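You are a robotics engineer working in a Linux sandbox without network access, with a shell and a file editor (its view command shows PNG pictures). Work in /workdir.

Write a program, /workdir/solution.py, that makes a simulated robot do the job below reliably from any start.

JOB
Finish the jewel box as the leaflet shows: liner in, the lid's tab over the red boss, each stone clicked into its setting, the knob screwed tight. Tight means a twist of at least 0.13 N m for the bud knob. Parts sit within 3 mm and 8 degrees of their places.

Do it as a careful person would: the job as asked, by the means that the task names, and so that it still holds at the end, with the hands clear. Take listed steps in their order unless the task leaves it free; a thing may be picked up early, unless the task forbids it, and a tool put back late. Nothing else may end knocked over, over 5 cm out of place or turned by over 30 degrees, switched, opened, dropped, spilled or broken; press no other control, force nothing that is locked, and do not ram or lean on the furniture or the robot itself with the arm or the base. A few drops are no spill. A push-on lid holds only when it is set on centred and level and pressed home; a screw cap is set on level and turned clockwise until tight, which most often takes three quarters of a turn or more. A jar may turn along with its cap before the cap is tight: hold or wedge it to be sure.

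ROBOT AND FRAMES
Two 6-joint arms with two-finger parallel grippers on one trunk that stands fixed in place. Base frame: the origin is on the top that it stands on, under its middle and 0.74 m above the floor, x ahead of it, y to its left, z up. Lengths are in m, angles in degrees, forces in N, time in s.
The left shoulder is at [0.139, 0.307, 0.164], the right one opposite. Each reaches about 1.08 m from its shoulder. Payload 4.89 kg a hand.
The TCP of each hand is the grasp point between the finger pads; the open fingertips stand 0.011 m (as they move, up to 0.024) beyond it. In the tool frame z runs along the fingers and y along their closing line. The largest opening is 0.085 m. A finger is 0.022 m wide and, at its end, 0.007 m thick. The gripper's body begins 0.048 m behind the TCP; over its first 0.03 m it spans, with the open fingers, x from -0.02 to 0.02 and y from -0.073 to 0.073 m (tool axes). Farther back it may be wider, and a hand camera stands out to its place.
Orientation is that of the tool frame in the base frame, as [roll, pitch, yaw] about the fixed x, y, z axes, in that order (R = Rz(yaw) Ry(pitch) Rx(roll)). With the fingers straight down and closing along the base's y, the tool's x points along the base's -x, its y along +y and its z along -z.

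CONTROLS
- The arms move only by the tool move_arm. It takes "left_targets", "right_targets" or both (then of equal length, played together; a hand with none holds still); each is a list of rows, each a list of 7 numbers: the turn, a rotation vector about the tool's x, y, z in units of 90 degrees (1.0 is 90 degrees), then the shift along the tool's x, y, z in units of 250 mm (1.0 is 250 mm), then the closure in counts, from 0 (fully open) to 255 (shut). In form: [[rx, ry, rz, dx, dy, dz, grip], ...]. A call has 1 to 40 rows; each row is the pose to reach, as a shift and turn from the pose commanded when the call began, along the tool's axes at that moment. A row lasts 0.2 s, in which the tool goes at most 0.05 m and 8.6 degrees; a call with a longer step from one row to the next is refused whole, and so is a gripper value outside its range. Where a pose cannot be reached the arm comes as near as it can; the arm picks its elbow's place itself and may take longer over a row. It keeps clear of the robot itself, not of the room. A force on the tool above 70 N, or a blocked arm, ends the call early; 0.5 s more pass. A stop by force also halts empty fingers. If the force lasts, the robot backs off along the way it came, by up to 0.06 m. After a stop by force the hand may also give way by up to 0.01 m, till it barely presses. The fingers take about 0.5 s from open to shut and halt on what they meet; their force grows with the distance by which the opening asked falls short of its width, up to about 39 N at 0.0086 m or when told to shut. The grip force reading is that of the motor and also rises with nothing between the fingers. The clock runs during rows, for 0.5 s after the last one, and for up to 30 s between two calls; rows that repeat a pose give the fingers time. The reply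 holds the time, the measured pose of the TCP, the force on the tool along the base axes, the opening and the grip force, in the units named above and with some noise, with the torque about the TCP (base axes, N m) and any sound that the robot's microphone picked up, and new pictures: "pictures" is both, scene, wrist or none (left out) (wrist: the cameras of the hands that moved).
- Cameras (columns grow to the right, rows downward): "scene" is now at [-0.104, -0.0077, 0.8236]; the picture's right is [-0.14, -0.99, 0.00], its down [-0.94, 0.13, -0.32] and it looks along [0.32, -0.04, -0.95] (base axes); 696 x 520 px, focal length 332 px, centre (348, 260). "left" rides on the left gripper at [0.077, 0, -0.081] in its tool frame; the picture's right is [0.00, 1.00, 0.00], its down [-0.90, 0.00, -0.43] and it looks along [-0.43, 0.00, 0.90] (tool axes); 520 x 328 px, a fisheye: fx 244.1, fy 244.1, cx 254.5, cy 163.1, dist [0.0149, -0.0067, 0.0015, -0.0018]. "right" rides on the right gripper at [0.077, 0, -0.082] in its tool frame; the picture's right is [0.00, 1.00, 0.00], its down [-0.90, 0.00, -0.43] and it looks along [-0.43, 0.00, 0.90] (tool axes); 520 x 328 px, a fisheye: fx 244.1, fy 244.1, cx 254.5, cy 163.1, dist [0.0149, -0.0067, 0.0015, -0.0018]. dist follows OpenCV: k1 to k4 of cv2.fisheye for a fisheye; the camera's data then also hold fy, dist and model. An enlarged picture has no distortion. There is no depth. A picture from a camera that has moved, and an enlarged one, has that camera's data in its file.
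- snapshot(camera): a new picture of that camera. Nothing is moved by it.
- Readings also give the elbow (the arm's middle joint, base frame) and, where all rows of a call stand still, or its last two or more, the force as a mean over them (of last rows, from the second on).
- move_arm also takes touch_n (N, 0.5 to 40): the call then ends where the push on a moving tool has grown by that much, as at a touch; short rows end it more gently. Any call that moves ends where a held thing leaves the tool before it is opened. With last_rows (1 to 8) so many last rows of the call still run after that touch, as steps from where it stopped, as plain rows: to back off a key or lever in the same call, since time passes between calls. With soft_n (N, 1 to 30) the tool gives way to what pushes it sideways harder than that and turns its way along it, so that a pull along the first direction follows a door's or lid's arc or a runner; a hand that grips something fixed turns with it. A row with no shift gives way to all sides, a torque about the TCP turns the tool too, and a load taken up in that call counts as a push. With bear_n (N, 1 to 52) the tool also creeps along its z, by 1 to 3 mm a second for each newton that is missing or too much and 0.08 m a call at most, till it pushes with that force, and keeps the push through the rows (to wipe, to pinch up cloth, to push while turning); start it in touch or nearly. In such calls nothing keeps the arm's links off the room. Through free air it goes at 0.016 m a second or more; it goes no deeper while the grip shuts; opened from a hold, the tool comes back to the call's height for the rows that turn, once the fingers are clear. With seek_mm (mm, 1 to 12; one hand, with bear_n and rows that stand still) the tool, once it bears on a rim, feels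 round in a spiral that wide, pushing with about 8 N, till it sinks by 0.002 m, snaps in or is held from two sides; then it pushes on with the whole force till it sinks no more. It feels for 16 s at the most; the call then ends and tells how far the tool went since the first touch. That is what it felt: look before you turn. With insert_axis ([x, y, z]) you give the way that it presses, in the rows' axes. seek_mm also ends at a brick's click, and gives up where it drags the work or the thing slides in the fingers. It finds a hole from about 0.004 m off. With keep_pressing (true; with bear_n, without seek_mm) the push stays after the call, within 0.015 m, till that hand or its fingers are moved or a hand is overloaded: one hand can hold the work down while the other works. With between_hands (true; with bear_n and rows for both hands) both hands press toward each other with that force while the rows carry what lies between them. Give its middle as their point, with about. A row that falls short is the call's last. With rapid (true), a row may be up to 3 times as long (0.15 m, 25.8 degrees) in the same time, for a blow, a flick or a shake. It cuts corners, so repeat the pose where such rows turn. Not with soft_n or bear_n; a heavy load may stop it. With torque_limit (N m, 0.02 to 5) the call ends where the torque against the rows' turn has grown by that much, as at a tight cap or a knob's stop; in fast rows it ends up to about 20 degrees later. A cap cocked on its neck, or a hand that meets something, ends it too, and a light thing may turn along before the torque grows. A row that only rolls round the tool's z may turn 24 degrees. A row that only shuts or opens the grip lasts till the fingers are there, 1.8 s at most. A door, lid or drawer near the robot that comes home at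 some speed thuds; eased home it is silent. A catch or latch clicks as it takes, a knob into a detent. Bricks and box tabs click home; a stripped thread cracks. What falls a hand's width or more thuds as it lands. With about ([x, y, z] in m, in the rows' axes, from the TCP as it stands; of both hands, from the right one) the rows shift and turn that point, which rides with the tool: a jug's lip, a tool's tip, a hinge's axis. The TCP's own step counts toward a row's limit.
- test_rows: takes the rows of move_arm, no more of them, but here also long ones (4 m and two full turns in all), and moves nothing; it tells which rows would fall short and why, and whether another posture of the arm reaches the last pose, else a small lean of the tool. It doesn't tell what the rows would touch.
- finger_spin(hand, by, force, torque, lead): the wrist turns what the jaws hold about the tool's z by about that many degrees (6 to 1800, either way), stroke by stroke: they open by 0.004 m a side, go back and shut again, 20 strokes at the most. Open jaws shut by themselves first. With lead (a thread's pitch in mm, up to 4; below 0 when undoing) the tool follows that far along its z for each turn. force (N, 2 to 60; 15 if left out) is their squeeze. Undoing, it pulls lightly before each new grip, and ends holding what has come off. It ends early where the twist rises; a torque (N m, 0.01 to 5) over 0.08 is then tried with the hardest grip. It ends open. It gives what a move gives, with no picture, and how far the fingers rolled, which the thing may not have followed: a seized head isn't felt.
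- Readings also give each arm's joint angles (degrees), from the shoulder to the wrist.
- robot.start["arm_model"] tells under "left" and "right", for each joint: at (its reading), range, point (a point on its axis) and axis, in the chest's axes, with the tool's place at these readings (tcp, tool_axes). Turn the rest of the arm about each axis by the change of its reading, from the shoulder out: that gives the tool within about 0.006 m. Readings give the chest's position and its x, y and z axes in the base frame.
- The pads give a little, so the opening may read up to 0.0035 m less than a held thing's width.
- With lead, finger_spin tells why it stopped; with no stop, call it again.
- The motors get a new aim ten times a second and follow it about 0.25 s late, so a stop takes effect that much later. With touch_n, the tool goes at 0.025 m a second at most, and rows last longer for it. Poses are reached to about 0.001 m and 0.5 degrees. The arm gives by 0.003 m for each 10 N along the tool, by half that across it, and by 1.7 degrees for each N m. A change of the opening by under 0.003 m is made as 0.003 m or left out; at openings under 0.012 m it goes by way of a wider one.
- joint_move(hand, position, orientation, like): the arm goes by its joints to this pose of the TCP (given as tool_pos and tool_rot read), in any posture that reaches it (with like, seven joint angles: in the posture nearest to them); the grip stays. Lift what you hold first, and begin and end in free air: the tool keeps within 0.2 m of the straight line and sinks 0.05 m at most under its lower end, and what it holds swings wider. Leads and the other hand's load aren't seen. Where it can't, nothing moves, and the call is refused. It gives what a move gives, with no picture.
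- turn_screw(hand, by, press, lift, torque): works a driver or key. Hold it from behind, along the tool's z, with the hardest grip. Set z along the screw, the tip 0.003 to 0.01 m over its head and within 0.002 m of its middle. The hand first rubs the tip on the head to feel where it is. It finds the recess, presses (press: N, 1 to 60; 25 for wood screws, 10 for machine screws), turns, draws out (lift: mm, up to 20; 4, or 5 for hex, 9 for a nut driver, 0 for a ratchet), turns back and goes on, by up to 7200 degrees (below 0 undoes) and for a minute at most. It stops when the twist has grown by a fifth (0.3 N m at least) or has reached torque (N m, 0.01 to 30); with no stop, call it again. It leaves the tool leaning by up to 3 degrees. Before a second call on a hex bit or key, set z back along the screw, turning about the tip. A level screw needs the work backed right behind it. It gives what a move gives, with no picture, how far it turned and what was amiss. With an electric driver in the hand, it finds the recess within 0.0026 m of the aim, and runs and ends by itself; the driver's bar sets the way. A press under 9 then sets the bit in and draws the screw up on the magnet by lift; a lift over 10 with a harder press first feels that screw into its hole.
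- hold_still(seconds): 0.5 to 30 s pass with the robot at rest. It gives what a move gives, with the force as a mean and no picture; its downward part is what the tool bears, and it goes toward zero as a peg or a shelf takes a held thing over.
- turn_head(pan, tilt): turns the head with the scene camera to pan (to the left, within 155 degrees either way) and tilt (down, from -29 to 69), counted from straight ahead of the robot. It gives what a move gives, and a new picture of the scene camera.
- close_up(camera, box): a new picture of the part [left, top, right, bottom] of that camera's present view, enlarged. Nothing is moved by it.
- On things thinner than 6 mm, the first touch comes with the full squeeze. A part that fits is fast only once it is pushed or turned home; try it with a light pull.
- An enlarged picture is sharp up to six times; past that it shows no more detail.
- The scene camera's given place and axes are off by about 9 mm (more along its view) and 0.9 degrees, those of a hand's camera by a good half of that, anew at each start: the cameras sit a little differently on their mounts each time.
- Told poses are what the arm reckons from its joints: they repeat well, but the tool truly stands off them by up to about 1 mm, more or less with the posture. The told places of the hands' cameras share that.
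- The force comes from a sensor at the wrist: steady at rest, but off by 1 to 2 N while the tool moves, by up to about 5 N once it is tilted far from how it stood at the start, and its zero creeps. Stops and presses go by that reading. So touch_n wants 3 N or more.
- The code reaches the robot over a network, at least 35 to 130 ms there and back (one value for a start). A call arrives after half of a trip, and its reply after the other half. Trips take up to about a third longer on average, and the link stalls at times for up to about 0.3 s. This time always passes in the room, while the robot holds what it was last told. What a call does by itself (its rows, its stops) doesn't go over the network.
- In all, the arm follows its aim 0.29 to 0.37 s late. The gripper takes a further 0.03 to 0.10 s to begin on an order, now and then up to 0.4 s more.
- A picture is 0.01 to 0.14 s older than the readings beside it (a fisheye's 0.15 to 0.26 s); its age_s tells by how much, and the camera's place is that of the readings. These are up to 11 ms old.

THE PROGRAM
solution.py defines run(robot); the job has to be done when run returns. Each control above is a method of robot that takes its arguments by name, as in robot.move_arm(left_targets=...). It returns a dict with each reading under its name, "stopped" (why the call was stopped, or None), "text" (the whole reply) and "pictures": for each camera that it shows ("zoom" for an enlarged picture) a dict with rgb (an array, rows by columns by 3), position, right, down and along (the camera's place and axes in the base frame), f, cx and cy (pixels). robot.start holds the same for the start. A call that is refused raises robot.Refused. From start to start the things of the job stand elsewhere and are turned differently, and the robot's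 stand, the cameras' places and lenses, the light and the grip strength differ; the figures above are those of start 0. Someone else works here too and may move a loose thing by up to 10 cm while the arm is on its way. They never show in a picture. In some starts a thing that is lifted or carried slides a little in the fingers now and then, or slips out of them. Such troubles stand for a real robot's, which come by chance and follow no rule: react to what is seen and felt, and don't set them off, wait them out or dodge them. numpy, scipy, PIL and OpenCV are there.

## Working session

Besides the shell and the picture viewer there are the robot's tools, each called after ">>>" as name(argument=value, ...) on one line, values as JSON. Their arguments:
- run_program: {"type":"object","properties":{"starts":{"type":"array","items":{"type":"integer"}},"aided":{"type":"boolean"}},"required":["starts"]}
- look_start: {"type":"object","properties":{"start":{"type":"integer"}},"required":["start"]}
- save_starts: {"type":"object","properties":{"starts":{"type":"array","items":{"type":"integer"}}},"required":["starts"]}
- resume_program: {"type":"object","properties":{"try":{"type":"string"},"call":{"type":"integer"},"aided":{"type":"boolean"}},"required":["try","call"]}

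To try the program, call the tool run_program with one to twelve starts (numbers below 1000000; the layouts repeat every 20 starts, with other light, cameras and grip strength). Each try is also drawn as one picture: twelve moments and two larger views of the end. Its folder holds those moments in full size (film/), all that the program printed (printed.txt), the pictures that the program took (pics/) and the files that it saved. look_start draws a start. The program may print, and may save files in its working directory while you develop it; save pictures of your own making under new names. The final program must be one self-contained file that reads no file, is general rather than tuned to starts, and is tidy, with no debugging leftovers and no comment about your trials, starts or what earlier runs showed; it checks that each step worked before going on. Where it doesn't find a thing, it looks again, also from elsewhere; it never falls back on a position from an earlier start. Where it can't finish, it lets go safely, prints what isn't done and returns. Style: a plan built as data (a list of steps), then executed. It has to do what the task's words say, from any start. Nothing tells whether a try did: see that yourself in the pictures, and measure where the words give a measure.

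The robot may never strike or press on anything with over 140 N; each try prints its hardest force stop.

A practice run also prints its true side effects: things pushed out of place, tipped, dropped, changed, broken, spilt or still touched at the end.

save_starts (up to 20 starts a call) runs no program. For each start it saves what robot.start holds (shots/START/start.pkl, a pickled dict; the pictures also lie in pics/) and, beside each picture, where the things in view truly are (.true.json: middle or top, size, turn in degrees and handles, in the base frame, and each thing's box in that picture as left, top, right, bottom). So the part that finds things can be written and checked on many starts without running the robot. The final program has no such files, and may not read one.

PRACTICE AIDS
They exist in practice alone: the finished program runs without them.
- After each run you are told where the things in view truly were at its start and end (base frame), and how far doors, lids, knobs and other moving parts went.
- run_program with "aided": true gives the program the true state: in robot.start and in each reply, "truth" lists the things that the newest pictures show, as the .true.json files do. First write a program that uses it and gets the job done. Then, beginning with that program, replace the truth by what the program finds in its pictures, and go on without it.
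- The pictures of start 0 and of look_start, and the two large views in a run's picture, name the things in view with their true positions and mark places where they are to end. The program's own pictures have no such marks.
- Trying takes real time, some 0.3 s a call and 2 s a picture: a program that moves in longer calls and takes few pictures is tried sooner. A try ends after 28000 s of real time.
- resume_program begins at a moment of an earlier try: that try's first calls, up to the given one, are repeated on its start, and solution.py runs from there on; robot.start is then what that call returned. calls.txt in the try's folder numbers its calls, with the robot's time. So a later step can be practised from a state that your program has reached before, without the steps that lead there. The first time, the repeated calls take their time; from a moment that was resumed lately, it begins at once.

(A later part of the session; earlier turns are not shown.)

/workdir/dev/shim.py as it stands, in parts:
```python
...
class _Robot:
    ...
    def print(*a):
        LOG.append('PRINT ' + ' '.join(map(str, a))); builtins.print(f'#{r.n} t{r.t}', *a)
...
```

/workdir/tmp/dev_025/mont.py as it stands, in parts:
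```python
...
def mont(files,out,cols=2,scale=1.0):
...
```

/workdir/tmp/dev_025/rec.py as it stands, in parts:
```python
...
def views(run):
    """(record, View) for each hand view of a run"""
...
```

```bash
cd /workdir && cat dev/bench.py
```

```text
# ---------------------------------------------------------------- the work

@dataclass(frozen=True)
class Step:
    kind: Kind
    seat: tuple         # where the part's underside ends up, in the frame of the box or, once that is on, of the lid
    turns: tuple = ()   # how it may be turned there; a round part, anyhow
    entry: float = 0.0  # how far above its seat it meets the rim or the stud
    press: float = 0.0  # N
    clicks: bool = False
    thread: float = 0.0     # how far it is screwed down from there
    twist: float = 0.0      # N m, in a step that tightens a fitted part

    def __str__(self):
        return f"{'tighten' if self.twist else 'fit'} the {self.kind.name}"

    def target(self, host):
        return Thing(self.kind, np.array(self.seat), np.eye(3)).carried_by(host)


MAKESHIFT = 100     # the least cost of a grip that only serves to bring a part out into the open
PLAY = 0.014        # how much wider than a part the fingers open to take it


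def grasp_pose(part, turn, lean, shift):
    """The pose that grips the part `shift` from the middle of the pads, and the height of the fingertips there."""
    pose = np.array([0.0, 0.0, 0.0, turn + (part.yaw if part.kind.repeats else 0), lean])
    tips = max(part.kind.tips, 0.0015 + (0.011 * np.sign(lean) - shift) * np.sin(np.radians(lean)))
    pose[:3] = part.at + tips * UP - tool_axes(pose) @ [shift, 0, tip_reach(part.kind.grip)]
    return pose, tips


def proper_slant(kind):
    """Lean and shift of the grip that fits an upright part, or that turns a tipped one back."""
    return (25, np.clip(kind.body[:, 0].max() - 0.008, -0.005, 0.005)) if kind.righted else (0, 0)


def grasp_poses(part):
    """Ways to grip the part, and their costs."""
    kind, poses, costs = part.kind, [], []
    slants = [(lean, np.sign(lean) * shift) for lean in (14, -14, 25, -25) for shift in (0.005, 0, -0.005)]
    for turn, slant in itertools.product(range(-180, 180, 15), {(0, 0), proper_slant(kind), *slants}):
        askew = abs(wrap(turn, min(kind.repeats, 180))) if kind.repeats and kind is not LID else 0
        if kind is LINER and askew:
            continue
        pose, tips = grasp_pose(part, turn, *slant)
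        proper = slant == proper_slant(kind) and (kind is LID or turn % (kind.repeats or 1) == 0)
        poses.append(pose)
        costs.append((0 if proper else MAKESHIFT + abs(slant[0]) + askew + 4000 * (tips - kind.tips))
                     + (abs(turn) / 2 if kind is LID else 0))
    return np.array(poses), np.array(costs)


def poses_to_put(load, targets):
    """The poses of the tool that bring its load onto each of the targets."""
    axes = np.array([target.axes for target in targets]) @ load.axes.T
    _, lean, yaw = Rotation.from_matrix(axes).as_euler("xyz", degrees=True).T
    return np.c_[[target.at for target in targets] - axes @ load.at, yaw, lean]


class Bench:
    """What lies on the table, and the work on it. One arm works while the other is parked."""

    def __init__(self, robot, plan):
        self.robot = robot
        self.arms = [Arm(robot, "left"), Arm(robot, "right")]
        self.arm = None         # the arm at work
        self.scene_fix = None
        self.host = None        # the box and, once that is on, the lid; of no clarity while its place is in doubt
        self.loose = []
        self.mistaken = []      # what the scene camera seemed to show, but a hand camera did not find
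        self.upset = set()      # kinds of which a part may have fallen or tipped over
        self.done, self.to_do = [], list(plan)

    def things(self, apart_from=None):
        on_lid = [step.target(self.host) for step in self.done if not step.kind.large]
        return [thing for thing in [self.host, *on_lid, *self.loose] if thing and thing is not apart_from]

    def rests(self, kind):
        return kind.rests if kind.upright in self.upset else [kind]

    # -- getting about

    def use(self, arm, scene_views=()):
        if arm is not self.arm:
            if self.arm:
                self.arm.park()
            self.arm = arm
            if arm:
                arm.unpark()
        if arm and (arm.fix is None or scene_views):
            self.scene_fix = arm.calibrate(list(scene_views)).get("scene", self.scene_fix)

    def go_above(self, poses, costs, height, opening=None, things=None, wanted=0.015):
        """Takes a hand to this height above the best of the poses, and gives that pose's index."""
        things = self.things() if things is None else things
        load, options = self.arm and self.arm.load, []
        for arm in [self.arm] if load else self.arms:
            balls = hand_balls(load.kind.grip if load else opening, load)
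            gaps = np.min([room_among(things, poses, balls),
                           *(room(arm.hand, raised(poses, share * height), balls) for share in (0, 0.5, 1))], axis=0)
            yaws = unwound(arm.hand, np.vstack([arm.aim, poses]))[:, 3]
            effort = np.abs(yaws[1:] - yaws[0]) / 15 if arm is self.arm else 30
            totals = costs + effort + 60 * np.maximum(1 - gaps / wanted, 0)
            options += [(totals[index], index, arm) for index in np.flatnonzero(gaps > 0)]
        for _, index, arm in sorted(options, key=lambda option: option[0])[:40]:
            self.use(arm)
            if arm.travel(raised(poses[index], height), self.things(), opening, then=poses[index]):
                return index
        raise Trouble("no hand can get there")

    # -- finding things

    def note(self, views, doubted=()):
        """Adds the things on the table that these views show to those known."""
        host = self.host or Thing(BOX, np.zeros(3), np.eye(3))
        sought = {(rest, 0.0) for step in self.to_do for rest in self.rests(step.kind)} | {(host.kind, host.at[2])}
        seen = [thing for view in views for kind, z in sought for thing in spot(view, kind, z)
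                if (on_wood(view, thing) or not thing.on_table)
                and not any(other.kind is kind and apart(other, thing) < 0.01 for other in doubted)]
        known = self.things() if host.clarity else list(self.loose)
        # Large things go first, as small ones may be seen in them; a lid has also shown its tab.
        for thing in sorted(seen, key=lambda thing: (-round(thing.kind.upright.half, 2) if not thing.kind.large else -1,
                                                     -thing.clarity - 0.25 * (thing.kind is LID))):
            if all(other.gap(thing.at) > thing.kind.half / 2 and not (other.kind is thing.kind and other.kind.large)
                   for other in known):
                known.append(thing)
                if thing.kind is host.kind:
                    self.move_host(thing)
                else:
                    self.loose.append(thing)

    def survey(self):
        """Finds the things anew in enlarged pictures of the scene camera, with both arms out of its sight."""
        self.use(None)
        whole, pictures = View("scene", self.robot.start["pictures"]["scene"]), []
        for ys in ((-0.05, 0.46), (-0.46, 0.05)):
            corners = whole.pixel(np.array(list(itertools.product((-0.14, 0.38), ys, [0]))))
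            box = np.clip([corners.min(axis=0), corners.max(axis=0)], 0, whole.size).astype(int).ravel()
            pictures.append(self.robot.close_up(camera="scene", box=box.tolist())["pictures"]["zoom"])
        if self.scene_fix is None:
            self.use(self.arms[0], [View("scene", picture) for picture in pictures])
        self.loose = []
        self.note([View("scene", picture, self.scene_fix) for picture in pictures], self.mistaken)

    def search(self, found):
        """Looks over the table with the hand cameras until `found` gives something."""
        for y, x in itertools.product((0.0, 0.14, 0.28, -0.14, -0.28), (0.1, 0.22, -0.03)):
            if found():
                break
            poses = np.array([[*([x, y, 0.15] + 0.05 * ring(around)), around + turn, 0]
                              for around in range(0, 360, 30) for turn in (0, 180)])
            with suppress(Trouble):
                self.go_above(poses, 0, 0, 0.085)
                self.note([self.arm.look(WIDE)])
        return found()

    def move_host(self, seen):
        self.host = seen.turned(90 * round(wrap(self.host.yaw - seen.yaw) / 90)) if self.host else seen

    def look_over_host(self, turns=QUARTERS, ahead=-0.033):
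        yaws = self.host.yaw + np.array(turns)
        poses = np.array([[*(self.host.at + ring(yaw) * ahead)[:2], 0.125, yaw, 0] for yaw in yaws])
        self.go_above(poses, np.abs(wrap(yaws)) / 6, 0, 0.085)
        return self.arm.look()

    def measure_host(self):
        """Measures the box or the lid with the camera right over it, where no side wall blurs the outline."""
        for _ in range(3):
            view, before = self.look_over_host(), self.host
            seen = clearest([fit(view, before), *spot(view, before.kind, before.at[2])])
            if seen.clarity < 0.33:
                break
            self.move_host(seen)
            if apart(seen, before) < 0.008:
                return view
        self.host = replace(self.host, clarity=0.0)
        raise Trouble(f"the {self.host.kind.name} is not where it was")

    def find_host(self):
        """Finds and measures the box or the lid. The box's frame is turned so that its x points to the red boss."""
        if not self.search(lambda: self.host and self.host.clarity) and not self.host:
            raise Trouble("the box is not to be seen")
        self.measure_host()
        if self.host.kind is BOX:
            *visible, hidden = sorted(QUARTERS, key=lambda turn: abs(wrap(self.host.yaw + turn)))
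            showing = (turn for turn in visible
                       if shows_boss(self.look_over_host([turn], ahead=0.03), self.host.turned(turn)) > 0)
            self.host = self.host.turned(next(showing, hidden))

    def lying_about(self, kind):
        return sorted((thing for thing in self.loose if thing.kind.upright is kind), key=lambda thing: -thing.clarity)

    def choose(self, kind, attempt):
        if not self.lying_about(kind):
            self.survey()
        parts = self.search(lambda: self.lying_about(kind))
        if not parts:
            raise Trouble(f"no {kind.name} is to be seen")
        return parts[attempt % len(parts)]

    def correct(self, part, seen):
        self.loose = [thing for thing in self.loose if thing is not part and apart(thing, seen) > 0.012] + [seen]
        return seen

    def measure_part(self, part, view):
        """Finds the part again in a picture of the hand that hovers over it."""
        seen = fit(view, part, reach=0.003)
        others = [thing for rest in (self.rests(part.kind) if seen.clarity < 0.4 else [part.kind])
                  for thing in spot(view, rest, part.at[2]) if part.on_table or apart(thing, part) < 0.01]
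        nearest = min(others, key=lambda thing: apart(thing, part), default=None)
        if nearest and (seen.clarity < 0.4 or not part.kind.righted and apart(nearest, part) < part.kind.half):
            seen = clearest([seen, *(thing for thing in others if apart(thing, nearest) < 0.008)])
        if seen.clarity < 0.4:
            self.loose.remove(part)
            self.mistaken.append(part)
            raise Trouble(f"the {part.kind.name} is not where it was")
        return self.correct(part, seen)

    def inspect(self, part):
        """Looks at a small part from three sides to tell how it lies."""
        views, headings = [], []
        for _ in range(3):
            poses = raised(grasp_poses(part)[0], 0.04)
            novelty = np.min([np.abs(wrap(poses[:, 3] - heading, 180)) for heading in headings] or [0], axis=0)
            best = self.go_above(poses, 2 * np.abs(poses[:, 4]) - np.minimum(novelty, 60), 0, 0.06)
            headings.append(poses[best, 3])
            views.append(self.arm.look())
            if len(views) == 1:
                part = self.measure_part(part, views[0])
        return self.correct(part, settle(views, part))

    # -- handling parts

    def pick(self, part):
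        """Grips the part; tells whether it is held the way that it can be fitted."""
        if len(self.rests(part.kind)) > 1:
            part = self.inspect(part)
        seen_at = None
        for _ in range(5):
            kind, (poses, costs) = part.kind, grasp_poses(part)
            things = self.things(part) if part.on_table or not kind.large else []
            best = self.go_above(poses, costs, 0.07 if kind.large else 0.04, kind.grip + PLAY, things)
            if seen_at is not None and np.linalg.norm(self.arm.aim[:3] - seen_at) < 0.006:
                break
            part, seen_at = self.measure_part(part, self.arm.look()), self.arm.aim[:3]
        arm = self.arm
        if not arm.lower(poses[best]):
            raise Trouble(f"the fingers met something beside the {kind.name}")
        arm.take(part)
        self.loose.remove(part)
        proper = costs[best] < MAKESHIFT and abs(arm.width - kind.grip) < 0.004
        if proper and kind.righted:
            arm.load = replace(part, axes=turn_z(arm.pose[3])).righted().seen_from(arm.tool)
        else:
            arm.load = fit(arm.look(), arm.held).seen_from(arm.tool)
        return proper and not kind.righted and part.on_table

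    def set_down(self):
        """Puts the load on a free place in the open, where it can be gripped again, and lets go."""
        arm, held, things = self.arm, self.arm.held, self.things()
        kind = held.kind
        xs, ys = np.arange(0.1, 0.3 - 1.4 * kind.half, 0.02), np.arange(-0.26, 0.25, 0.02)
        places = np.array(list(itertools.product(xs, ys, [0])))
        places = places[np.min([thing.gap(places) for thing in things], axis=0) > kind.half + 0.01]
        targets = [Thing(kind, place, turn_z(held.yaw + turn)) for place in places for turn in range(0, 360, 45)]
        poses = poses_to_put(arm.load, targets)
        costs = 50 * np.linalg.norm(poses[:, :2] - arm.aim[:2], axis=1)
        if kind.righted:
            grips = np.array([grasp_pose(target, 0, *proper_slant(kind))[0] for target in targets])
            balls = hand_balls(kind.grip + PLAY)
            costs += MAKESHIFT * (np.minimum(room_among(things, grips, balls), room(arm.hand, grips, balls)) < 0.01)
        best = self.go_above(poses, costs, 0.03, wanted=0.03)
        arm.lower(poses[best], raised(poses[best], -0.015))
        self.loose.append(Thing(kind, arm.held.at * [1, 1, 0], turn_z(arm.held.yaw), 1.0))
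        arm.let_go(0.02)
        arm.rise()
        return self.loose[-1]

    def fetch(self, part):
        """Takes the part up; if need be, it is first brought into the open and turned upright."""
        for _ in range(8):
            if self.pick(part):
                return
            part = self.set_down()
        raise Trouble(f"the {part.kind.name} cannot be gripped upright")

    def clear_host(self, step):
        """Takes a part that has fallen on the box or the lid off to the table."""
        view, seat, kind = self.look_over_host(), step.target(self.host), step.kind
        floors = [seat.at[2], seat.at[2] + step.entry] if kind.large else [seat.at[2]]
        seen = [thing for rest in kind.rests for z in floors for thing in spot(view, rest, z)]
        part = clearest(thing for thing in seen + ([] if kind.large else [fit(view, seat)])
                        if thing.clarity > 0.45 and np.abs(self.host.local(thing.at)[:2]).max() < 0.064
                        and all(apart(thing, other) > 0.012 for other in self.things()[1:]))
        if part:
            self.loose.append(part)
            self.pick(part)
            return self.set_down()

    def check_load(self, view):
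        held = self.arm.held
        seen = fit(view, held)
        sunk = held.kind.large and apart(fit(view, held, IN_HAND, 0.008), held) > 0.002
        if sunk or apart(seen, held) > 0.0012 or seen.clarity < 0.5 * held.clarity:
            raise Trouble(f"the {held.kind.name} slid in the fingers")
        self.arm.load = (with_petal_ahead(view, seen) if held.kind is COLLAR else seen).seen_from(self.arm.tool)

    def go_over_seat(self, step):
        """Takes the load above its seat, and gives the pose of the tool in which it is seated."""
        turns = step.turns or np.array(QUARTERS) + self.arm.held.yaw - self.arm.pose[3]
        poses = poses_to_put(self.arm.load, [step.target(self.host).turned(turn) for turn in turns])
        return poses[self.go_above(poses, 0, step.entry + 0.02, things=[])]

    def put_in(self, step):
        arm = self.arm
        if step.kind.large:
            self.go_over_seat(step)
            self.check_load(arm.look())
        else:
            self.check_load(self.measure_host())
        seated = self.go_over_seat(step)
        arm.heard = ""
        arm.lower(raised(seated, -0.003), touch=3)
        self.press_home(step, seated[2])
        if step.thread:
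            self.screw_down(seated[2] - step.thread)
        arm.let_go()
        if step.kind is LID:
            self.host = replace(step.target(self.host), clarity=1.0)

    def press_home(self, step, height):
        """Presses the load until it is down at this height of the TCP and, if it is to, has clicked."""
        arm = self.arm
        proud = arm.pose[2] - height
        if -0.004 < proud < step.entry + 0.003:
            proud = arm.press(step.press) - height
            if proud > 0.002 and not arm.heard:
                proud = arm.press(step.press, seek_mm=3) - height
            if step.clicks and not arm.heard:
                arm.press(2.4 * step.press)
        if step.clicks and arm.heard:
            return
        if abs(proud) > 0.002:
            raise Trouble(f"the {step.kind.name} did not go home")
        if step.clicks:
            arm.load = replace(arm.load, kind=step.kind.tipped.tipped)
            raise Trouble(f"the {step.kind.name} went down without a click, as it does upside down")

    def screw_down(self, height):
        """Spins the load down its thread until it seats, which has to be at this height of the TCP."""
        arm = self.arm
        load, arm.load = arm.load, None
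        if not any(arm.spin(1800) for _ in range(4)) or arm.pose[2] > height + 0.002:
            any(arm.spin(-1800) for _ in range(4))
            arm.grip(0)
            arm.load = load
            raise Trouble(f"the {load.kind.name} did not run down its thread")

    def tighten(self, step):
        """Grips the fitted part and twists it tight. The push keeps the box from turning along."""
        pose = raised(grasp_pose(step.target(self.host), 45, 0, 0)[0], 0.002)
        self.go_above(pose[None], 0, 0.04, step.kind.grip + PLAY, things=[])
        arm = self.arm
        if not arm.lower(pose):
            raise Trouble(f"the fingers met something beside the {step.kind.name}")
        arm.stay(3)
        slack, twist = arm.read("moment")[2], 0.0
        arm.grip(0)
        for turn in range(2, 60, 2):
            arm.send(np.array([np.r_[arm.aim[:3], pose[3] - turn, 0]] * 3), bear_n=step.press)
            twist = arm.read("moment")[2] - slack
            if twist > step.twist:
                break
        arm.ease_off(step.press)
        arm.let_go()
        if twist <= step.twist:
            raise Trouble(f"the {step.kind.name} does not come tight")

    # -- steps

    def free_hand(self):
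        """Empties the hand at work; gives what it set down."""
        if self.arm and self.arm.load:
            return self.set_down()
        if self.arm:
            self.arm.let_go()

    def attempt(self, step, number):
        part = self.free_hand()
        if not self.host or number and not part:
            self.survey()
            if self.host and number and len(self.lying_about(step.kind)) < sum(
                    other.kind is step.kind and not other.twist for other in self.to_do):
                part = self.clear_host(step)
        if number or not self.done:
            self.find_host()
        if step.twist:
            self.tighten(step)
        else:
            self.fetch(part or self.choose(step.kind, number))
            self.put_in(step)
        self.done.append(self.to_do.pop(0))
        with suppress(Trouble):
            self.arm.rise()
            self.measure_host()

    def do(self, step):
        for number in range(8):
            try:
                return self.attempt(step, number)
            except (Trouble, self.robot.Refused) as trouble:
                print(f"To {step}: {trouble}.")
                self.upset.add(step.kind)
        raise Trouble(f"Could not {step}")


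CLICK = dict(entry=0.004, press=20, clicks=True)
PLAN = [
    Step(LINER, (0, 0, 0.004), (90, -90), entry=0.036, press=6),
    Step(LID, (0, 0, 0.034), (0,), entry=0.007, press=15),
    *[Step(TURQUOISE, (x, y, 0.01), QUARTERS, **CLICK) for x in (0.045, -0.045) for y in (0.045, -0.045)],
    *[Step(CORAL, (x, 0, 0.01), **CLICK) for x in (0.045, -0.045)],
    *[Step(LAPIS, (0, y, 0.01), **CLICK) for y in (0.045, -0.045)],
    Step(COLLAR, (0, 0, 0.023), tuple(range(0, 360, 30)), entry=0.017, press=6),
    Step(KNOB, (0, 0, 0.0366), entry=0.004, press=4, thread=0.0056),
    Step(KNOB, (0, 0, 0.031), press=15, twist=0.21),
]


def run(robot):
    bench = Bench(robot, PLAN)
    try:
        for arm in reversed(bench.arms):
            arm.park()
        for step in PLAN:
            bench.do(step)
    except (Trouble, robot.Refused) as trouble:
        print(f"{trouble}. Not done:", "; ".join(map(str, bench.to_do)))
    with suppress(Trouble, robot.Refused):
        bench.free_hand()
        bench.use(None)
```

```bash
cd /workdir && cat dev/shim.py dev/sab.py dev/rep.py dev/rec.py dev/mont.py; ls runs | tail -20; ls tries 2>/dev/null | tail; ls
```

```text
# ================= development only
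import pickle, time as _time, traceback
LOG = []
_K = {'square turquoise stone':TURQUOISE,'round coral stone':CORAL,'round lapis stone':LAPIS,'lotus collar':COLLAR,'bud knob':KNOB,'velvet liner':LINER,'jewel box lid':LID,'jewel box':BOX}
class _Robot:
    def __init__(s, r): s._r = r; s.start = r.start; s.Refused = r.Refused; s.n = 0; s.truth = None; s.t = 0
    def __getattr__(s, name):
        def call(**kw):
            s.n += 1
            try: rep = getattr(s._r, name)(**kw)
            except s._r.Refused as e:
                LOG.append(f'#{s.n} {name} REFUSED {e}'); raise
            if name == 'close_up': s.truth = rep.get('truth'); LOG.append(f'#{s.n} picture'); return rep
            if name == 'test_rows':
                if 'every row' not in rep['text']: LOG.append(f"#{s.n} test {rep['text'][:200]}")
                return rep
            h = kw.get('hand') or ('left' if 'left_targets' in kw else 'right')
            known = ('stopped','text','time','pictures','truth','chest position','chest axes','head pan, tilt','stops so far')
            ex = {k: v for k, v in rep.items() if k not in known and not k.startswith(('left_','right_','stopped in')) and 'joints allow' not in k}
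            opt = {k: v for k, v in kw.items() if not k.endswith('targets') and k not in ('hand','like','position','orientation')}
            s.t = rep['time']
            LOG.append(f"#{s.n} {name[:5]} {h[0]} t{rep['time']} {len(kw.get(h+'_targets',[]))} {opt or ''} {rep[h+'_tool_pos']} {rep[h+'_tool_rot']} F{rep[h+'_ft_force']} M{rep[h+'_moment'][2]} w{rep[h+'_width']} {(rep['stopped'] or '').split('): ')[-1][:70]} {ex or ''}")
            return rep
        return call
def _fmt(x):
    if isinstance(x, Thing): return f"<{x.kind.name.split()[0]}{'' if not x.kind.righted else '/' if not x.kind.righted.righted else '//'} {(x.at*1e3).round(1).tolist()} y{x.yaw:.1f} c{x.clarity:.2f}>"
    if isinstance(x, Step): return f"{x.kind.name}{x.seat}"
    if isinstance(x, np.ndarray): return str(x.round(4).tolist()) if x.size < 7 else f'[{len(x)}]'
    if isinstance(x, (list, tuple)): return ' '.join(_fmt(v) for v in x)
    return '' if isinstance(x, View) or x is None or callable(x) else str(x)
def _trace(cls, name, after=None):
    f = getattr(cls, name)
    def g(self, *a, **k):
        LOG.append(f'> {name} {_fmt(a)}')
        try: r = f(self, *a, **k)
        except Trouble as e:
            LOG.append(f'! {name}: {e}'); raise
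        LOG.append(f'< {name} {_fmt(r)} {after(self) if after else ""}')
        return r
    setattr(cls, name, g)
for _n in dir(Bench):
    if not _n.startswith('_') and _n not in ('things', 'rests', 'correct', 'lying_about', 'use', 'go_above', 'note', 'move_host', 'look_over_host', 'search', 'choose', 'attempt', 'go_over_seat') and callable(getattr(Bench, _n)):
        _trace(Bench, _n, {'survey': lambda b: _fmt(b.things()), 'measure_host': lambda b: _fmt(b.host), 'find_host': lambda b: _fmt(b.host),
                           'pick': lambda b: _fmt(b.arm.load), 'check_load': lambda b: _fmt(b.arm.load)}.get(_n))
VIEWS = []
_look = Arm.look
def _look2(self, *a):
    v = _look(self, *a)
    pic = {k: x for k, x in v.picture.items() if k != 'rgb'}
    VIEWS.append(dict(n=self.robot.n, hand=self.hand, pic=pic, fix=self.fix, tool=(self.tool.at, self.tool.axes), truth=self.robot.truth,
                      load=self.load and (self.load.kind.name, self.load.at, self.load.axes)))
    if self.load and self.robot.truth:
        for t in self.robot.truth:
            if _K.get(t['name']) is self.load.kind and np.linalg.norm(np.array(t['centre']) - self.tool.at) < 0.04:
                LOG.append(f"   truth in hand {(self.tool.local(np.array(t['centre']))*1e3).round(1)} yaw {t['yaw']} tilt {t['tilt']}")
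    return v
Arm.look = _look2
_run = run
def run(robot):
    r = _Robot(robot); t0 = _time.process_time()
    global print
    import builtins
    def print(*a):
        LOG.append('PRINT ' + ' '.join(map(str, a))); builtins.print(f'#{r.n} t{r.t}', *a)
    try: _run(r)
    except Exception:
        LOG.append(traceback.format_exc()); builtins.print(traceback.format_exc()[-600:]); raise
    finally:
        open('log.txt', 'w').write('\n'.join(LOG)); pickle.dump(VIEWS, open('views.pkl', 'wb'))
        builtins.print('calls', r.n, 'time', r.t, 'cpu', round(_time.process_time() - t0))

_send = Arm.send
def _send2(self, poses, **o):
    try: return _send(self, poses, **o)
    finally: LOG[-1] += f" e{((self.pose - poses[-1])[:3]*1e3).round(1).tolist()}"
Arm.send = _send2

# ---- development: let parts fall
SAB = dict(rng=None, at=None, n=0)
_put = Bench.put_in
def _put2(self, step):
    if SAB['rng'] is None: SAB['rng'] = np.random.default_rng(int(self.robot.start['pictures']['scene']['rgb'].sum()) + SEED); SAB['seen'] = set()
    SAB['at'] = None
    if len(self.done) not in SAB['seen']:
        SAB['seen'].add(len(self.done))
        if SAB['rng'].random() < PROB.get(step.kind.name.split()[0], 0): SAB['at'] = (SAB['rng'].choice([0, 0, 1]) if not step.kind.large else 0, SAB['rng'].uniform(*SHARE)); SAB['n'] = 0
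    try: return _put(self, step)
    finally: SAB['at'] = None
Bench.put_in = _put2
_move = Arm.move
def _move2(self, *corners):
    if SAB['at'] and self.load:
        SAB['n'] += 1
        if SAB['n'] - 1 == SAB['at'][0]:
            poses = trace(unwound(self.hand, [self.aim, *corners])); k = min(int(len(poses) * SAB['at'][1]), len(poses) - 1, 35); SAB['at'] = None
            poses = poses[:k + 3]; rows = self.rows(poses); key = next(iter(rows))
            for r in rows[key][k:]: r[6] = max(0, 255 - (self.width + 0.012) * 3000)
            self.reply = self.robot.move_arm(**rows); self.aim = self.pose
            print('SABOTAGE', self.load.kind.name, poses[k][:3].round(3))
            self.stay(3)
    return _move(self, *corners)
Arm.move = _move2
import sys,glob,re
for d in sorted(glob.glob(f'/workdir/runs/{sys.argv[1]}_start*'),key=lambda d:int(d.split('start')[-1])):
    try: L=open(d+'/log.txt').read().split('\n')
    except FileNotFoundError: print(d,'no log'); continue
    cl=lambda pat:[float(m[1]) for l in L if (m:=re.match(pat+r'.*c(\d\.\d\d)>',l))]
    mn=lambda v:min(v) if v else None
    print(d.split('/')[-1],'tests',sum(' test ' in l for l in L),'refused',sum('REFUSED' in l for l in L),'setdown',sum(l.startswith('> set_down') for l in L),
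      'seek',sum('seek_mm' in l for l in L),'hard',sum("'bear_n': 4" in l and "'bear_n': 4}" not in l for l in L),'host',mn(cl('< measure_host')),'part',mn(cl('< measure_part')),'held',mn(cl('< (?:pick|check_load)')),
      'rolled',sum(float(m[1]) for l in L if (m:=re.search(r"rolled': (-?[\d.]+)",l))),'twist',[m[1] for l in L if (m:=re.search(r" 3 {'bear_n': 15}.* M(\S+)",l))][-4:],'lidyaw',[m[1] for l in L if (m:=re.match(r'< measure_host.* y(\S+) ',l))][-2:])
import pickle, json, glob, re, numpy as np
from PIL import Image
src=''.join(open(f'/workdir/dev/{n}.py').read() for n in 'head cam shapes vis geo arm bench'.split())
exec(src)
def views(run):
    """(record, View) for each hand view of a run"""
    V=pickle.load(open(f'{run}/views.pkl','rb')); js={}
    for f in sorted(glob.glob(f'{run}/pics/*_zoom.json')):
        d=json.load(open(f)); js[f]=d
    used=set()
    for v in V:
        best=min((f for f in js if f not in used), key=lambda f: np.linalg.norm(np.array(js[f]['position'])-v['pic']['position'])+np.linalg.norm(np.array(js[f]['right'])-v['pic']['right'])+1e-7*int(re.findall(r'(\d+)_zoom',f)[0]))
        used={f for f in js if int(re.findall(r'(\d+)_zoom',f)[0])<=int(re.findall(r'(\d+)_zoom',best)[0])} if 0 else used|{best}
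        v['file']=best.replace('.json','.png')
        yield v, (lambda v=v: View(v['hand'], dict(v['pic'], rgb=np.array(Image.open(v['file']).convert('RGB'))), v['fix']))
import sys
from PIL import Image, ImageDraw
def mont(files,out,cols=2,scale=1.0):
    ims=[Image.open(f).convert('RGB') for f in files]
    ims=[m.resize((int(m.width*scale),int(m.height*scale)),Image.LANCZOS) if scale!=1 else m for m in ims]
    w=max(m.width for m in ims);h=max(m.height for m in ims)
    o=Image.new('RGB',(w*cols,h*((len(ims)+cols-1)//cols)))
    for i,m in enumerate(ims):
        ImageDraw.Draw(m).text((3,3),files[i].split('/')[-1],fill=(255,255,0))
        o.paste(m,(w*(i%cols),h*(i//cols)))
    o.save(out)
if __name__=='__main__':
    mont(sys.argv[3:],'tmp/m.png',int(sys.argv[1]),float(sys.argv[2]))
023_start12
023_start13
023_start14
023_start15
023_start16
023_start17
023_start18
023_start19
024_start1
025_start12
025_start14
025_start16
025_start18
026_start18
027_start1
028_start2
029_start12
029_start3
029_start5
029_start8
dev
pics
runs
shots
solution.py
start0
tmp
```

View /workdir/start0/pics/000_scene.png

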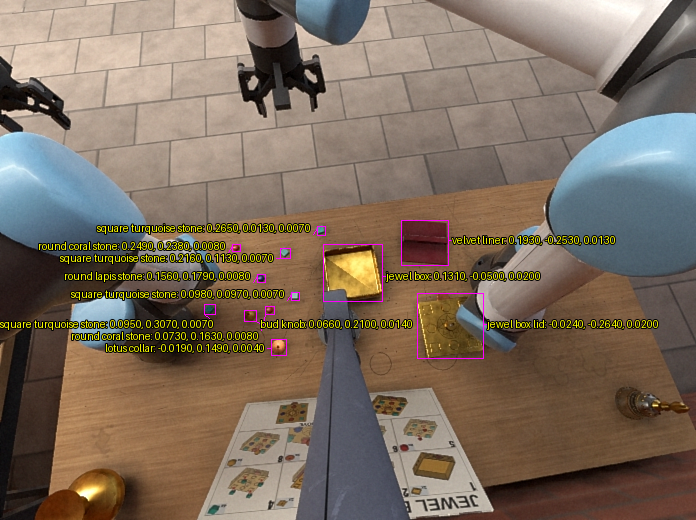

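```bash
cd /workdir && cat runs/029_start12/printed.txt | cut -c1-200; grep -n "SABOTAGE lapis" runs/029_start12/log.txt
```

```text
#55 t81.2 To fit the liner: the liner did not go home.
#109 t138.5 To fit the lid: the lid slid in the fingers.
#211 t259.7 To fit the turquoise stone: the fingers did not get the turquoise stone.
#249 t305.4 SABOTAGE turquoise stone [ 0.109 -0.027  0.117]
#250 t306.9 To fit the turquoise stone: the turquoise stone slipped out of the fingers.
#425 t491.5 SABOTAGE turquoise stone [ 0.129 -0.039  0.123]
#426 t493.0 To fit the turquoise stone: the turquoise stone slipped out of the fingers.
#505 t581.3 To fit the turquoise stone: the turquoise stone went down without a click, as it does upside down.
#665 t757.8 SABOTAGE coral stone [0.19  0.091 0.088]
#666 t759.2 To fit the coral stone: the coral stone slipped out of the fingers.
#766 t875.1 SABOTAGE lapis stone [ 0.133 -0.003  0.097]
#767 t876.6 To fit the lapis stone: the lapis stone slipped out of the fingers.
#785 t902.0 To fit the lapis stone: the lapis stone is not where it was.
#802 t926.3 To fit the lapis stone: the lapis stone is not where it was.
#834 t963.6 To fit the lapis stone: the fingers met something beside the lapis stone.
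#866 t1000.4 To fit the lapis stone: the fingers met something beside the lapis stone.
#898 t1038.2 To fit the lapis stone: the fingers met something beside the lapis stone.
#930 t1075.8 To fit the lapis stone: the fingers met something beside the lapis stone.
#962 t1114.0 To fit the lapis stone: the fingers met something beside the lapis stone.
#962 t1114.0 Could not fit the lapis stone. Not done: fit the lapis stone; fit the lapis stone; fit the lotus collar; fit the bud knob; tighten the bud knob
calls 966 time 1122.6 cpu 34
1061:PRINT SABOTAGE lapis stone [ 0.133 -0.003  0.097]
```

```bash
cd /workdir && n=$(grep -n "SABOTAGE lapis" runs/029_start12/log.txt | tail -1 | cut -d: -f1); sed -n "$((n-4)),\$p" runs/029_start12/log.txt | grep -v "joint\|picture" | cut -c1-230 | head -120
```

```text
< measure_host  <lid [133.2, -48.2, 34.0] y-0.4 c0.80>
> check_load 
< check_load  <lapis [0.3, 0.1, 29.0] y-59.7 c0.63>
#766 move_ r t875.1 3  [0.1329, -0.0031, 0.0968] [179.8, 0.0, -0.2] F[0.3, 0.4, 0.8] M0.0 w0.0292  
PRINT SABOTAGE lapis stone [ 0.133 -0.003  0.097]
#767 move_ r t876.6 3  [0.1329, -0.0031, 0.0968] [179.8, 0.0, -0.2] F[0.2, 0.4, 0.6] M-0.01 w0.0   e[0.0, 0.0, 0.0]
! put_in: the lapis stone slipped out of the fingers
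PRINT To fit the lapis stone: the lapis stone slipped out of the fingers.
> free_hand 
#768 move_ r t877.8 2  [0.1329, -0.0031, 0.0967] [179.8, 0.0, -0.2] F[0.3, 0.2, 0.7] M0.0 w0.028   e[0.0, 0.0, -0.1]
< free_hand  
> survey 
#769 move_ r t878.9 2  [0.1331, -0.0029, 0.1598] [179.9, 0.0, -0.2] F[0.4, 0.5, -0.2] M-0.02 w0.028   e[0.2, 0.2, -0.2]
< survey  <lid [133.2, -48.2, 34.0] y-0.4 c0.80> <turquoise [178.5, -3.5, 44.0] y-0.4 c0.00> <turquoise [177.9, -93.5, 44.0] y-0.4 c0.00> <turquoise [88.5, -2.9, 44.0] y-0.4 c0.00> <turquoise [87.9, -92.9, 44.0] y-0.4 c0.00> <cora
> clear_host lapis stone(0, 0.045, 0.01)
#778 move_ l t897.4 20  [0.1247, -0.0228, 0.1592] [-179.9, 0.0, 15.1] F[-0.9, 0.2, -0.3] M0.01 w0.0848   e[-0.6, 0.0, 0.3]
#779 move_ l t898.5 2  [0.1001, -0.0485, 0.1249] [-179.9, 0.1, -0.4] F[-1.2, -0.1, 1.0] M0.03 w0.0848   e[-0.1, -0.6, -0.1]
#780 move_ l t899.5 2  [0.1003, -0.048, 0.1249] [179.9, 0.1, -0.2] F[-1.2, -0.2, 0.8] M0.02 w0.0848   e[0.1, -0.1, -0.1]
> pick <lapis [134.8, -5.6, 44.0] y-3.4 c0.60>
> inspect <lapis [134.8, -5.6, 44.0] y-3.4 c0.60>
#783 move_ l t900.9 2  [0.1346, -0.0048, 0.1132] [179.8, 0.2, -0.2] F[-1.1, 0.2, 0.4] M0.0 w0.06   e[-0.2, 0.8, -0.1]
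#784 move_ l t902.0 2  [0.1345, -0.005, 0.1131] [179.9, 0.1, -0.2] F[-1.1, -0.2, 0.4] M0.01 w0.06   e[-0.3, 0.6, -0.2]
> measure_part <lapis [134.8, -5.6, 44.0] y-3.4 c0.60> 
! measure_part: the lapis stone is not where it was
! inspect: the lapis stone is not where it was
! pick: the lapis stone is not where it was
! clear_host: the lapis stone is not where it was
PRINT To fit the lapis stone: the lapis stone is not where it was.
> free_hand 
< free_hand  
> survey 
#786 move_ l t903.3 2  [0.1346, -0.0053, 0.16] [179.9, 0.1, -0.2] F[-0.1, -0.7, -0.9] M0.0 w0.06   e[-0.2, 0.3, 0.0]
< survey  <lid [133.2, -48.2, 34.0] y-0.4 c0.80> <turquoise [178.5, -3.5, 44.0] y-0.4 c0.00> <turquoise [177.9, -93.5, 44.0] y-0.4 c0.00> <turquoise [88.5, -2.9, 44.0] y-0.4 c0.00> <turquoise [87.9, -92.9, 44.0] y-0.4 c0.00> <cora
> clear_host lapis stone(0, 0.045, 0.01)
#795 move_ l t921.7 20  [0.1249, -0.0229, 0.1584] [-179.9, -0.1, 14.9] F[-0.1, -0.2, -0.6] M0.01 w0.0848   e[-0.4, -0.1, -0.5]
#796 move_ l t922.8 2  [0.0996, -0.0477, 0.1249] [-179.7, -0.1, -0.5] F[-1.3, 0.5, -0.5] M0.02 w0.0848   e[-0.6, 0.2, -0.1]
#797 move_ l t923.9 2  [0.0999, -0.0476, 0.1252] [-179.8, -0.1, -0.4] F[-1.1, 0.6, -0.3] M0.02 w0.0848   e[-0.3, 0.3, 0.2]
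> pick <lapis [134.7, -5.4, 44.0] y-3.2 c0.62>
> inspect <lapis [134.7, -5.4, 44.0] y-3.2 c0.62>
#800 move_ l t925.2 2  [0.1349, -0.0054, 0.1133] [-180.0, 0.1, 0.1] F[-1.1, -0.8, -0.7] M0.02 w0.06   e[0.2, -0.0, -0.0]
#801 move_ l t926.3 2  [0.1348, -0.0056, 0.1133] [-179.9, 0.0, 0.1] F[-1.0, -0.9, -1.1] M0.02 w0.06   e[0.1, -0.2, -0.0]
> measure_part <lapis [134.7, -5.4, 44.0] y-3.2 c0.62> 
! measure_part: the lapis stone is not where it was
! inspect: the lapis stone is not where it was
! pick: the lapis stone is not where it was
! clear_host: the lapis stone is not where it was
PRINT To fit the lapis stone: the lapis stone is not where it was.
> free_hand 
< free_hand  
> survey 
#803 move_ l t927.6 2  [0.1346, -0.0057, 0.1601] [-179.9, 0.0, 0.1] F[-0.9, -0.6, 0.5] M0.0 w0.06   e[-0.1, -0.3, 0.1]
< survey  <lid [133.2, -48.2, 34.0] y-0.4 c0.80> <turquoise [178.5, -3.5, 44.0] y-0.4 c0.00> <turquoise [177.9, -93.5, 44.0] y-0.4 c0.00> <turquoise [88.5, -2.9, 44.0] y-0.4 c0.00> <turquoise [87.9, -92.9, 44.0] y-0.4 c0.00> <cora
> clear_host lapis stone(0, 0.045, 0.01)
#812 move_ l t946.2 20  [0.1254, -0.0226, 0.1593] [180.0, 0.1, 15.1] F[-1.2, 0.3, -0.3] M0.01 w0.0848   e[0.1, 0.2, 0.4]
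#813 move_ l t947.3 2  [0.0998, -0.0475, 0.1248] [179.9, 0.1, -0.5] F[-0.4, -0.2, -0.7] M0.03 w0.0848   e[-0.4, 0.4, -0.2]
#814 move_ l t948.4 2  [0.1001, -0.0473, 0.125] [179.8, 0.2, -0.4] F[-0.3, 0.0, -0.7] M0.03 w0.0848   e[-0.1, 0.6, 0.0]
> pick <lapis [134.9, -5.4, 44.0] y-2.7 c0.57>
> inspect <lapis [134.9, -5.4, 44.0] y-2.7 c0.57>
#817 move_ l t949.8 2  [0.1349, -0.0053, 0.113] [-179.9, 0.2, 0.1] F[-1.1, -0.9, -0.6] M0.02 w0.06   e[-0.0, 0.1, -0.3]
#818 move_ l t950.8 2  [0.1348, -0.0056, 0.113] [-179.8, 0.1, 0.1] F[-1.0, -0.6, -0.6] M0.03 w0.06   e[-0.1, -0.2, -0.3]
> measure_part <lapis [134.9, -5.4, 44.0] y-2.7 c0.57> 
< measure_part <lapis [136.9, -4.3, 44.0] y-2.2 c0.41> 
#821 move_ l t953.3 8  [0.1367, -0.0048, 0.1129] [-179.9, 0.1, 60.2] F[-1.1, -0.7, -0.5] M0.02 w0.06   e[-0.2, -0.5, -0.4]
#822 move_ l t954.4 2  [0.1367, -0.0048, 0.1129] [180.0, 0.0, 60.2] F[-1.2, -0.7, -0.7] M0.03 w0.06   e[-0.2, -0.5, -0.4]
#825 move_ l t956.8 8  [0.1373, -0.004, 0.1128] [180.0, 0.1, 120.3] F[-1.0, -0.4, -0.2] M0.01 w0.06   e[0.4, 0.3, -0.5]
#826 move_ l t957.9 2  [0.1373, -0.0039, 0.1128] [-180.0, 0.1, 120.1] F[-1.1, -0.7, -0.4] M0.01 w0.06   e[0.4, 0.4, -0.5]
< inspect <lapis [133.8, -1.2, 44.0] y-7.3 c0.27> 
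#829 move_ l t959.3 1  [0.1336, -0.001, 0.1137] [-180.0, 0.1, 120.1] F[-0.4, -1.0, -0.9] M0.02 w0.032   e[-0.2, 0.2, 0.4]
#830 move_ l t960.4 2  [0.1338, -0.0011, 0.1136] [-180.0, 0.1, 120.1] F[-0.5, -0.9, -0.9] M0.03 w0.032   e[0.0, 0.1, 0.3]
> measure_part <lapis [133.8, -1.2, 44.0] y-7.3 c0.27> 
< measure_part <lapis [133.5, -1.7, 44.0] y-7.7 c0.48> 
#833 move_ l t961.4 1  [0.1335, -0.002, 0.1135] [-180.0, 0.1, 120.1] F[-0.9, 0.0, -1.0] M0.02 w0.032   e[-0.0, -0.3, 0.2]
#834 move_ l t963.6 8 {'touch_n': 4} [0.1337, -0.0025, 0.0847] [-180.0, 0.1, 120.1] F[-0.9, -0.4, 1.5] M0.02 w0.032 the force on the tool changed by as much as was asked; the commanded p  e[0.2, -0.8, 11.4]
! pick: the fingers met something beside the lapis stone
! clear_host: the fingers met something beside the lapis stone
PRINT To fit the lapis stone: the fingers met something beside the lapis stone.
> free_hand 
< free_hand  
> survey 
#835 move_ l t964.6 2  [0.1335, -0.0017, 0.1594] [-180.0, 0.2, 120.1] F[-1.2, -0.3, -0.7] M0.01 w0.032   e[-0.2, 0.8, -0.6]
< survey  <lid [133.2, -48.2, 34.0] y-0.4 c0.80> <turquoise [178.5, -3.5, 44.0] y-0.4 c0.00> <turquoise [177.9, -93.5, 44.0] y-0.4 c0.00> <turquoise [88.5, -2.9, 44.0] y-0.4 c0.00> <turquoise [87.9, -92.9, 44.0] y-0.4 c0.00> <cora
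> clear_host lapis stone(0, 0.045, 0.01)
#844 move_ l t981.6 20  [0.1252, -0.0232, 0.1585] [-179.8, 0.1, 15.0] F[-0.9, -1.0, -0.1] M0.02 w0.0848   e[-0.1, -0.4, -0.4]
#845 move_ l t982.7 2  [0.0998, -0.0484, 0.1242] [-179.9, 0.1, -0.6] F[-1.0, 0.0, 0.0] M0.02 w0.0848   e[-0.4, -0.5, -0.8]
#846 move_ l t983.8 2  [0.1001, -0.0483, 0.1245] [179.9, 0.2, -0.5] F[-0.8, -0.3, 0.0] M0.02 w0.0848   e[-0.1, -0.4, -0.5]
> pick <lapis// [148.1, 11.0, 44.0] y59.0 c0.74>
> inspect <lapis// [148.1, 11.0, 44.0] y59.0 c0.74>
#849 move_ l t985.1 2  [0.1483, 0.0112, 0.1132] [179.8, 0.3, 0.1] F[-1.2, -0.8, -0.6] M0.02 w0.06   e[0.2, 0.2, -0.1]
#850 move_ l t986.3 2  [0.1481, 0.0109, 0.1132] [179.9, 0.2, 0.1] F[-1.3, -0.4, -0.9] M0.02 w0.06   e[-0.0, -0.1, -0.1]
> measure_part <lapis// [148.1, 11.0, 44.0] y59.0 c0.74> 
< measure_part <lapis// [147.8, 11.6, 44.0] y55.6 c0.80> 
#853 move_ l t988.7 8  [0.1478, 0.0115, 0.1131] [179.9, 0.1, 60.1] F[-1.4, 0.0, -0.6] M-0.01 w0.06   e[0.0, -0.1, -0.2]
#854 move_ l t989.8 2  [0.1478, 0.0115, 0.1131] [179.9, 0.1, 59.9] F[-1.2, -0.1, -0.5] M0.0 w0.06   e[0.0, -0.1, -0.2]
#857 move_ l t992.2 8  [0.148, 0.0115, 0.1129] [179.9, 0.1, 120.2] F[-1.3, -0.7, 0.2] M0.01 w0.06   e[0.2, -0.1, -0.4]
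#858 move_ l t993.3 2  [0.148, 0.0115, 0.113] [179.9, 0.1, 120.1] F[-1.2, -0.8, 0.3] M0.02 w0.06   e[0.2, -0.1, -0.3]
< inspect <lapis// [147.8, 12.1, 44.0] y61.0 c0.84> 
#861 move_ l t995.3 4  [0.1209, 0.0385, 0.1124] [179.8, 25.2, 135.0] F[-0.2, -0.5, 0.1] M0.06 w0.032   e[-0.4, -0.1, 0.2]
#862 move_ l t996.3 2  [0.1209, 0.0386, 0.1121] [179.7, 25.0, 134.9] F[-0.6, -0.5, 0.1] M0.08 w0.032   e[-0.4, 0.0, -0.1]
> measure_part <lapis// [147.8, 12.1, 44.0] y61.0 c0.84> 
< measure_part <lapis// [148.2, 11.4, 44.0] y59.0 c0.75> 
#865 move_ l t997.4 1  [0.1221, 0.0385, 0.112] [179.7, 25.0, 134.9] F[-0.2, -0.8, 0.3] M0.07 w0.032   e[0.4, 0.6, -0.2]
#866 move_ l t1000.4 10 {'touch_n': 4} [0.1412, 0.0183, 0.0734] [179.8, 25.0, 134.9] F[0.5, -0.6, 1.0] M0.04 w0.032 the force on the tool changed by as much as was asked; the commanded p  e[-0.3, 0.2, 1.2]
! pick: the fingers met something beside the lapis stone
! clear_host: the fingers met something beside the lapis stone
PRINT To fit the lapis stone: the fingers met something beside the lapis stone.
> free_hand 
< free_hand  
> survey 
#867 move_ l t1001.7 3  [0.1211, 0.0387, 0.1601] [179.8, 25.1, 134.9] F[-0.4, -0.5, -0.4] M0.04 w0.032   e[-0.3, 0.6, 0.1]
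< survey  <lid [133.2, -48.2, 34.0] y-0.4 c0.80> <turquoise [178.5, -3.5, 44.0] y-0.4 c0.00> <turquoise [177.9, -93.5, 44.0] y-0.4 c0.00> <turquoise [88.5, -2.9, 44.0] y-0.4 c0.00> <turquoise [87.9, -92.9, 44.0] y-0.4 c0.00> <cora
> clear_host lapis stone(0, 0.045, 0.01)
#876 move_ l t1019.5 20  [0.1247, -0.023, 0.1588] [-180.0, 0.0, 15.3] F[-0.4, -0.3, -0.3] M0.02 w0.0848   e[-0.6, -0.2, -0.1]
#877 move_ l t1020.5 2  [0.0995, -0.0478, 0.1249] [-179.7, -0.1, -0.4] F[-0.4, -0.3, -0.5] M0.0 w0.0848   e[-0.7, 0.1, -0.1]
#878 move_ l t1021.6 2  [0.1, -0.0478, 0.1245] [-179.8, 0.0, -0.3] F[-0.7, -0.2, -0.2] M0.01 w0.0848   e[-0.2, 0.1, -0.5]
> pick <lapis// [148.0, 11.1, 44.0] y62.7 c0.79>
> inspect <lapis// [148.0, 11.1, 44.0] y62.7 c0.79>
#881 move_ l t1023.0 2  [0.1479, 0.011, 0.1133] [180.0, 0.1, -0.3] F[-0.2, -0.6, -0.2] M0.02 w0.06   e[-0.1, -0.1, -0.0]
#882 move_ l t1024.0 2  [0.1478, 0.011, 0.1133] [-180.0, 0.1, 0.2] F[-0.5, -0.5, -0.3] M0.02 w0.06   e[-0.2, -0.1, -0.0]
> measure_part <lapis// [148.0, 11.1, 44.0] y62.7 c0.79> 
< measure_part <lapis// [148.0, 11.3, 44.0] y63.2 c0.83> 
```

```bash
cd /workdir && cat > tmp/show.py <<'EOF'
import sys; sys.path.insert(0,'/workdir/dev')
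from rec import *
from mont import mont
run=sys.argv[1]; ns=[int(x) for x in sys.argv[4:]]
fs=[]
for v,g in views('/workdir/runs/'+run):
    if v['n'] in ns:
        fs.append(v['file']); print(v['n'],v['file'].split('/')[-1],[(t['name'],t['centre'],t.get('tilt')) for t in v['truth'] or [] if np.linalg.norm(np.array(t['centre'])[:2]-v['tool'][0][:2])<0.03])
mont(fs,'/workdir/tmp/m.png',int(sys.argv[2]),float(sys.argv[3]))
EOF
python3 tmp/show.py 029_start12 3 0.6 781 785 823 827 847 863; grep -n "^#8[6-9][0-9].*touch_n\|^#9.*touch_n" runs/029_start12/log.txt | cut -c1-220
```

```text
781 731_zoom.png [('round coral stone', [0.088, -0.048, 0.052], 0)]
785 839_zoom.png [('round lapis stone', [0.152, 0.017, 0.054], 116)]
823 878_zoom.png [('round lapis stone', [0.152, 0.017, 0.054], 116)]
827 882_zoom.png [('round lapis stone', [0.152, 0.017, 0.054], 116)]
847 902_zoom.png [('round coral stone', [0.088, -0.048, 0.052], 0)]
863 919_zoom.png []
1200:#866 move_ l t1000.4 10 {'touch_n': 4} [0.1412, 0.0183, 0.0734] [179.8, 25.0, 134.9] F[0.5, -0.6, 1.0] M0.04 w0.032 the force on the tool changed by as much as was asked; the commanded p  e[-0.3, 0.2, 1.2]
1241:#898 move_ l t1038.2 10 {'touch_n': 4} [0.1409, 0.0186, 0.0735] [-179.9, 24.8, 134.9] F[-0.2, -0.9, 0.1] M0.07 w0.032 the force on the tool changed by as much as was asked; the commanded p  e[-0.6, 0.3, 1.3]
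1282:#930 move_ l t1075.8 10 {'touch_n': 4} [0.1413, 0.0183, 0.0735] [-179.9, 24.7, 135.2] F[-0.5, -0.4, -0.1] M0.05 w0.032 the force on the tool changed by as much as was asked; the commanded p  e[-0.2, 0.3, 1.3]
1323:#962 move_ l t1114.0 10 {'touch_n': 4} [0.1412, 0.0185, 0.0733] [-179.9, 24.9, 135.1] F[-0.4, 0.4, 0.3] M0.03 w0.0316 the force on the tool changed by as much as was asked; the commanded p  e[-0.2, 0.2, 1.1]
```

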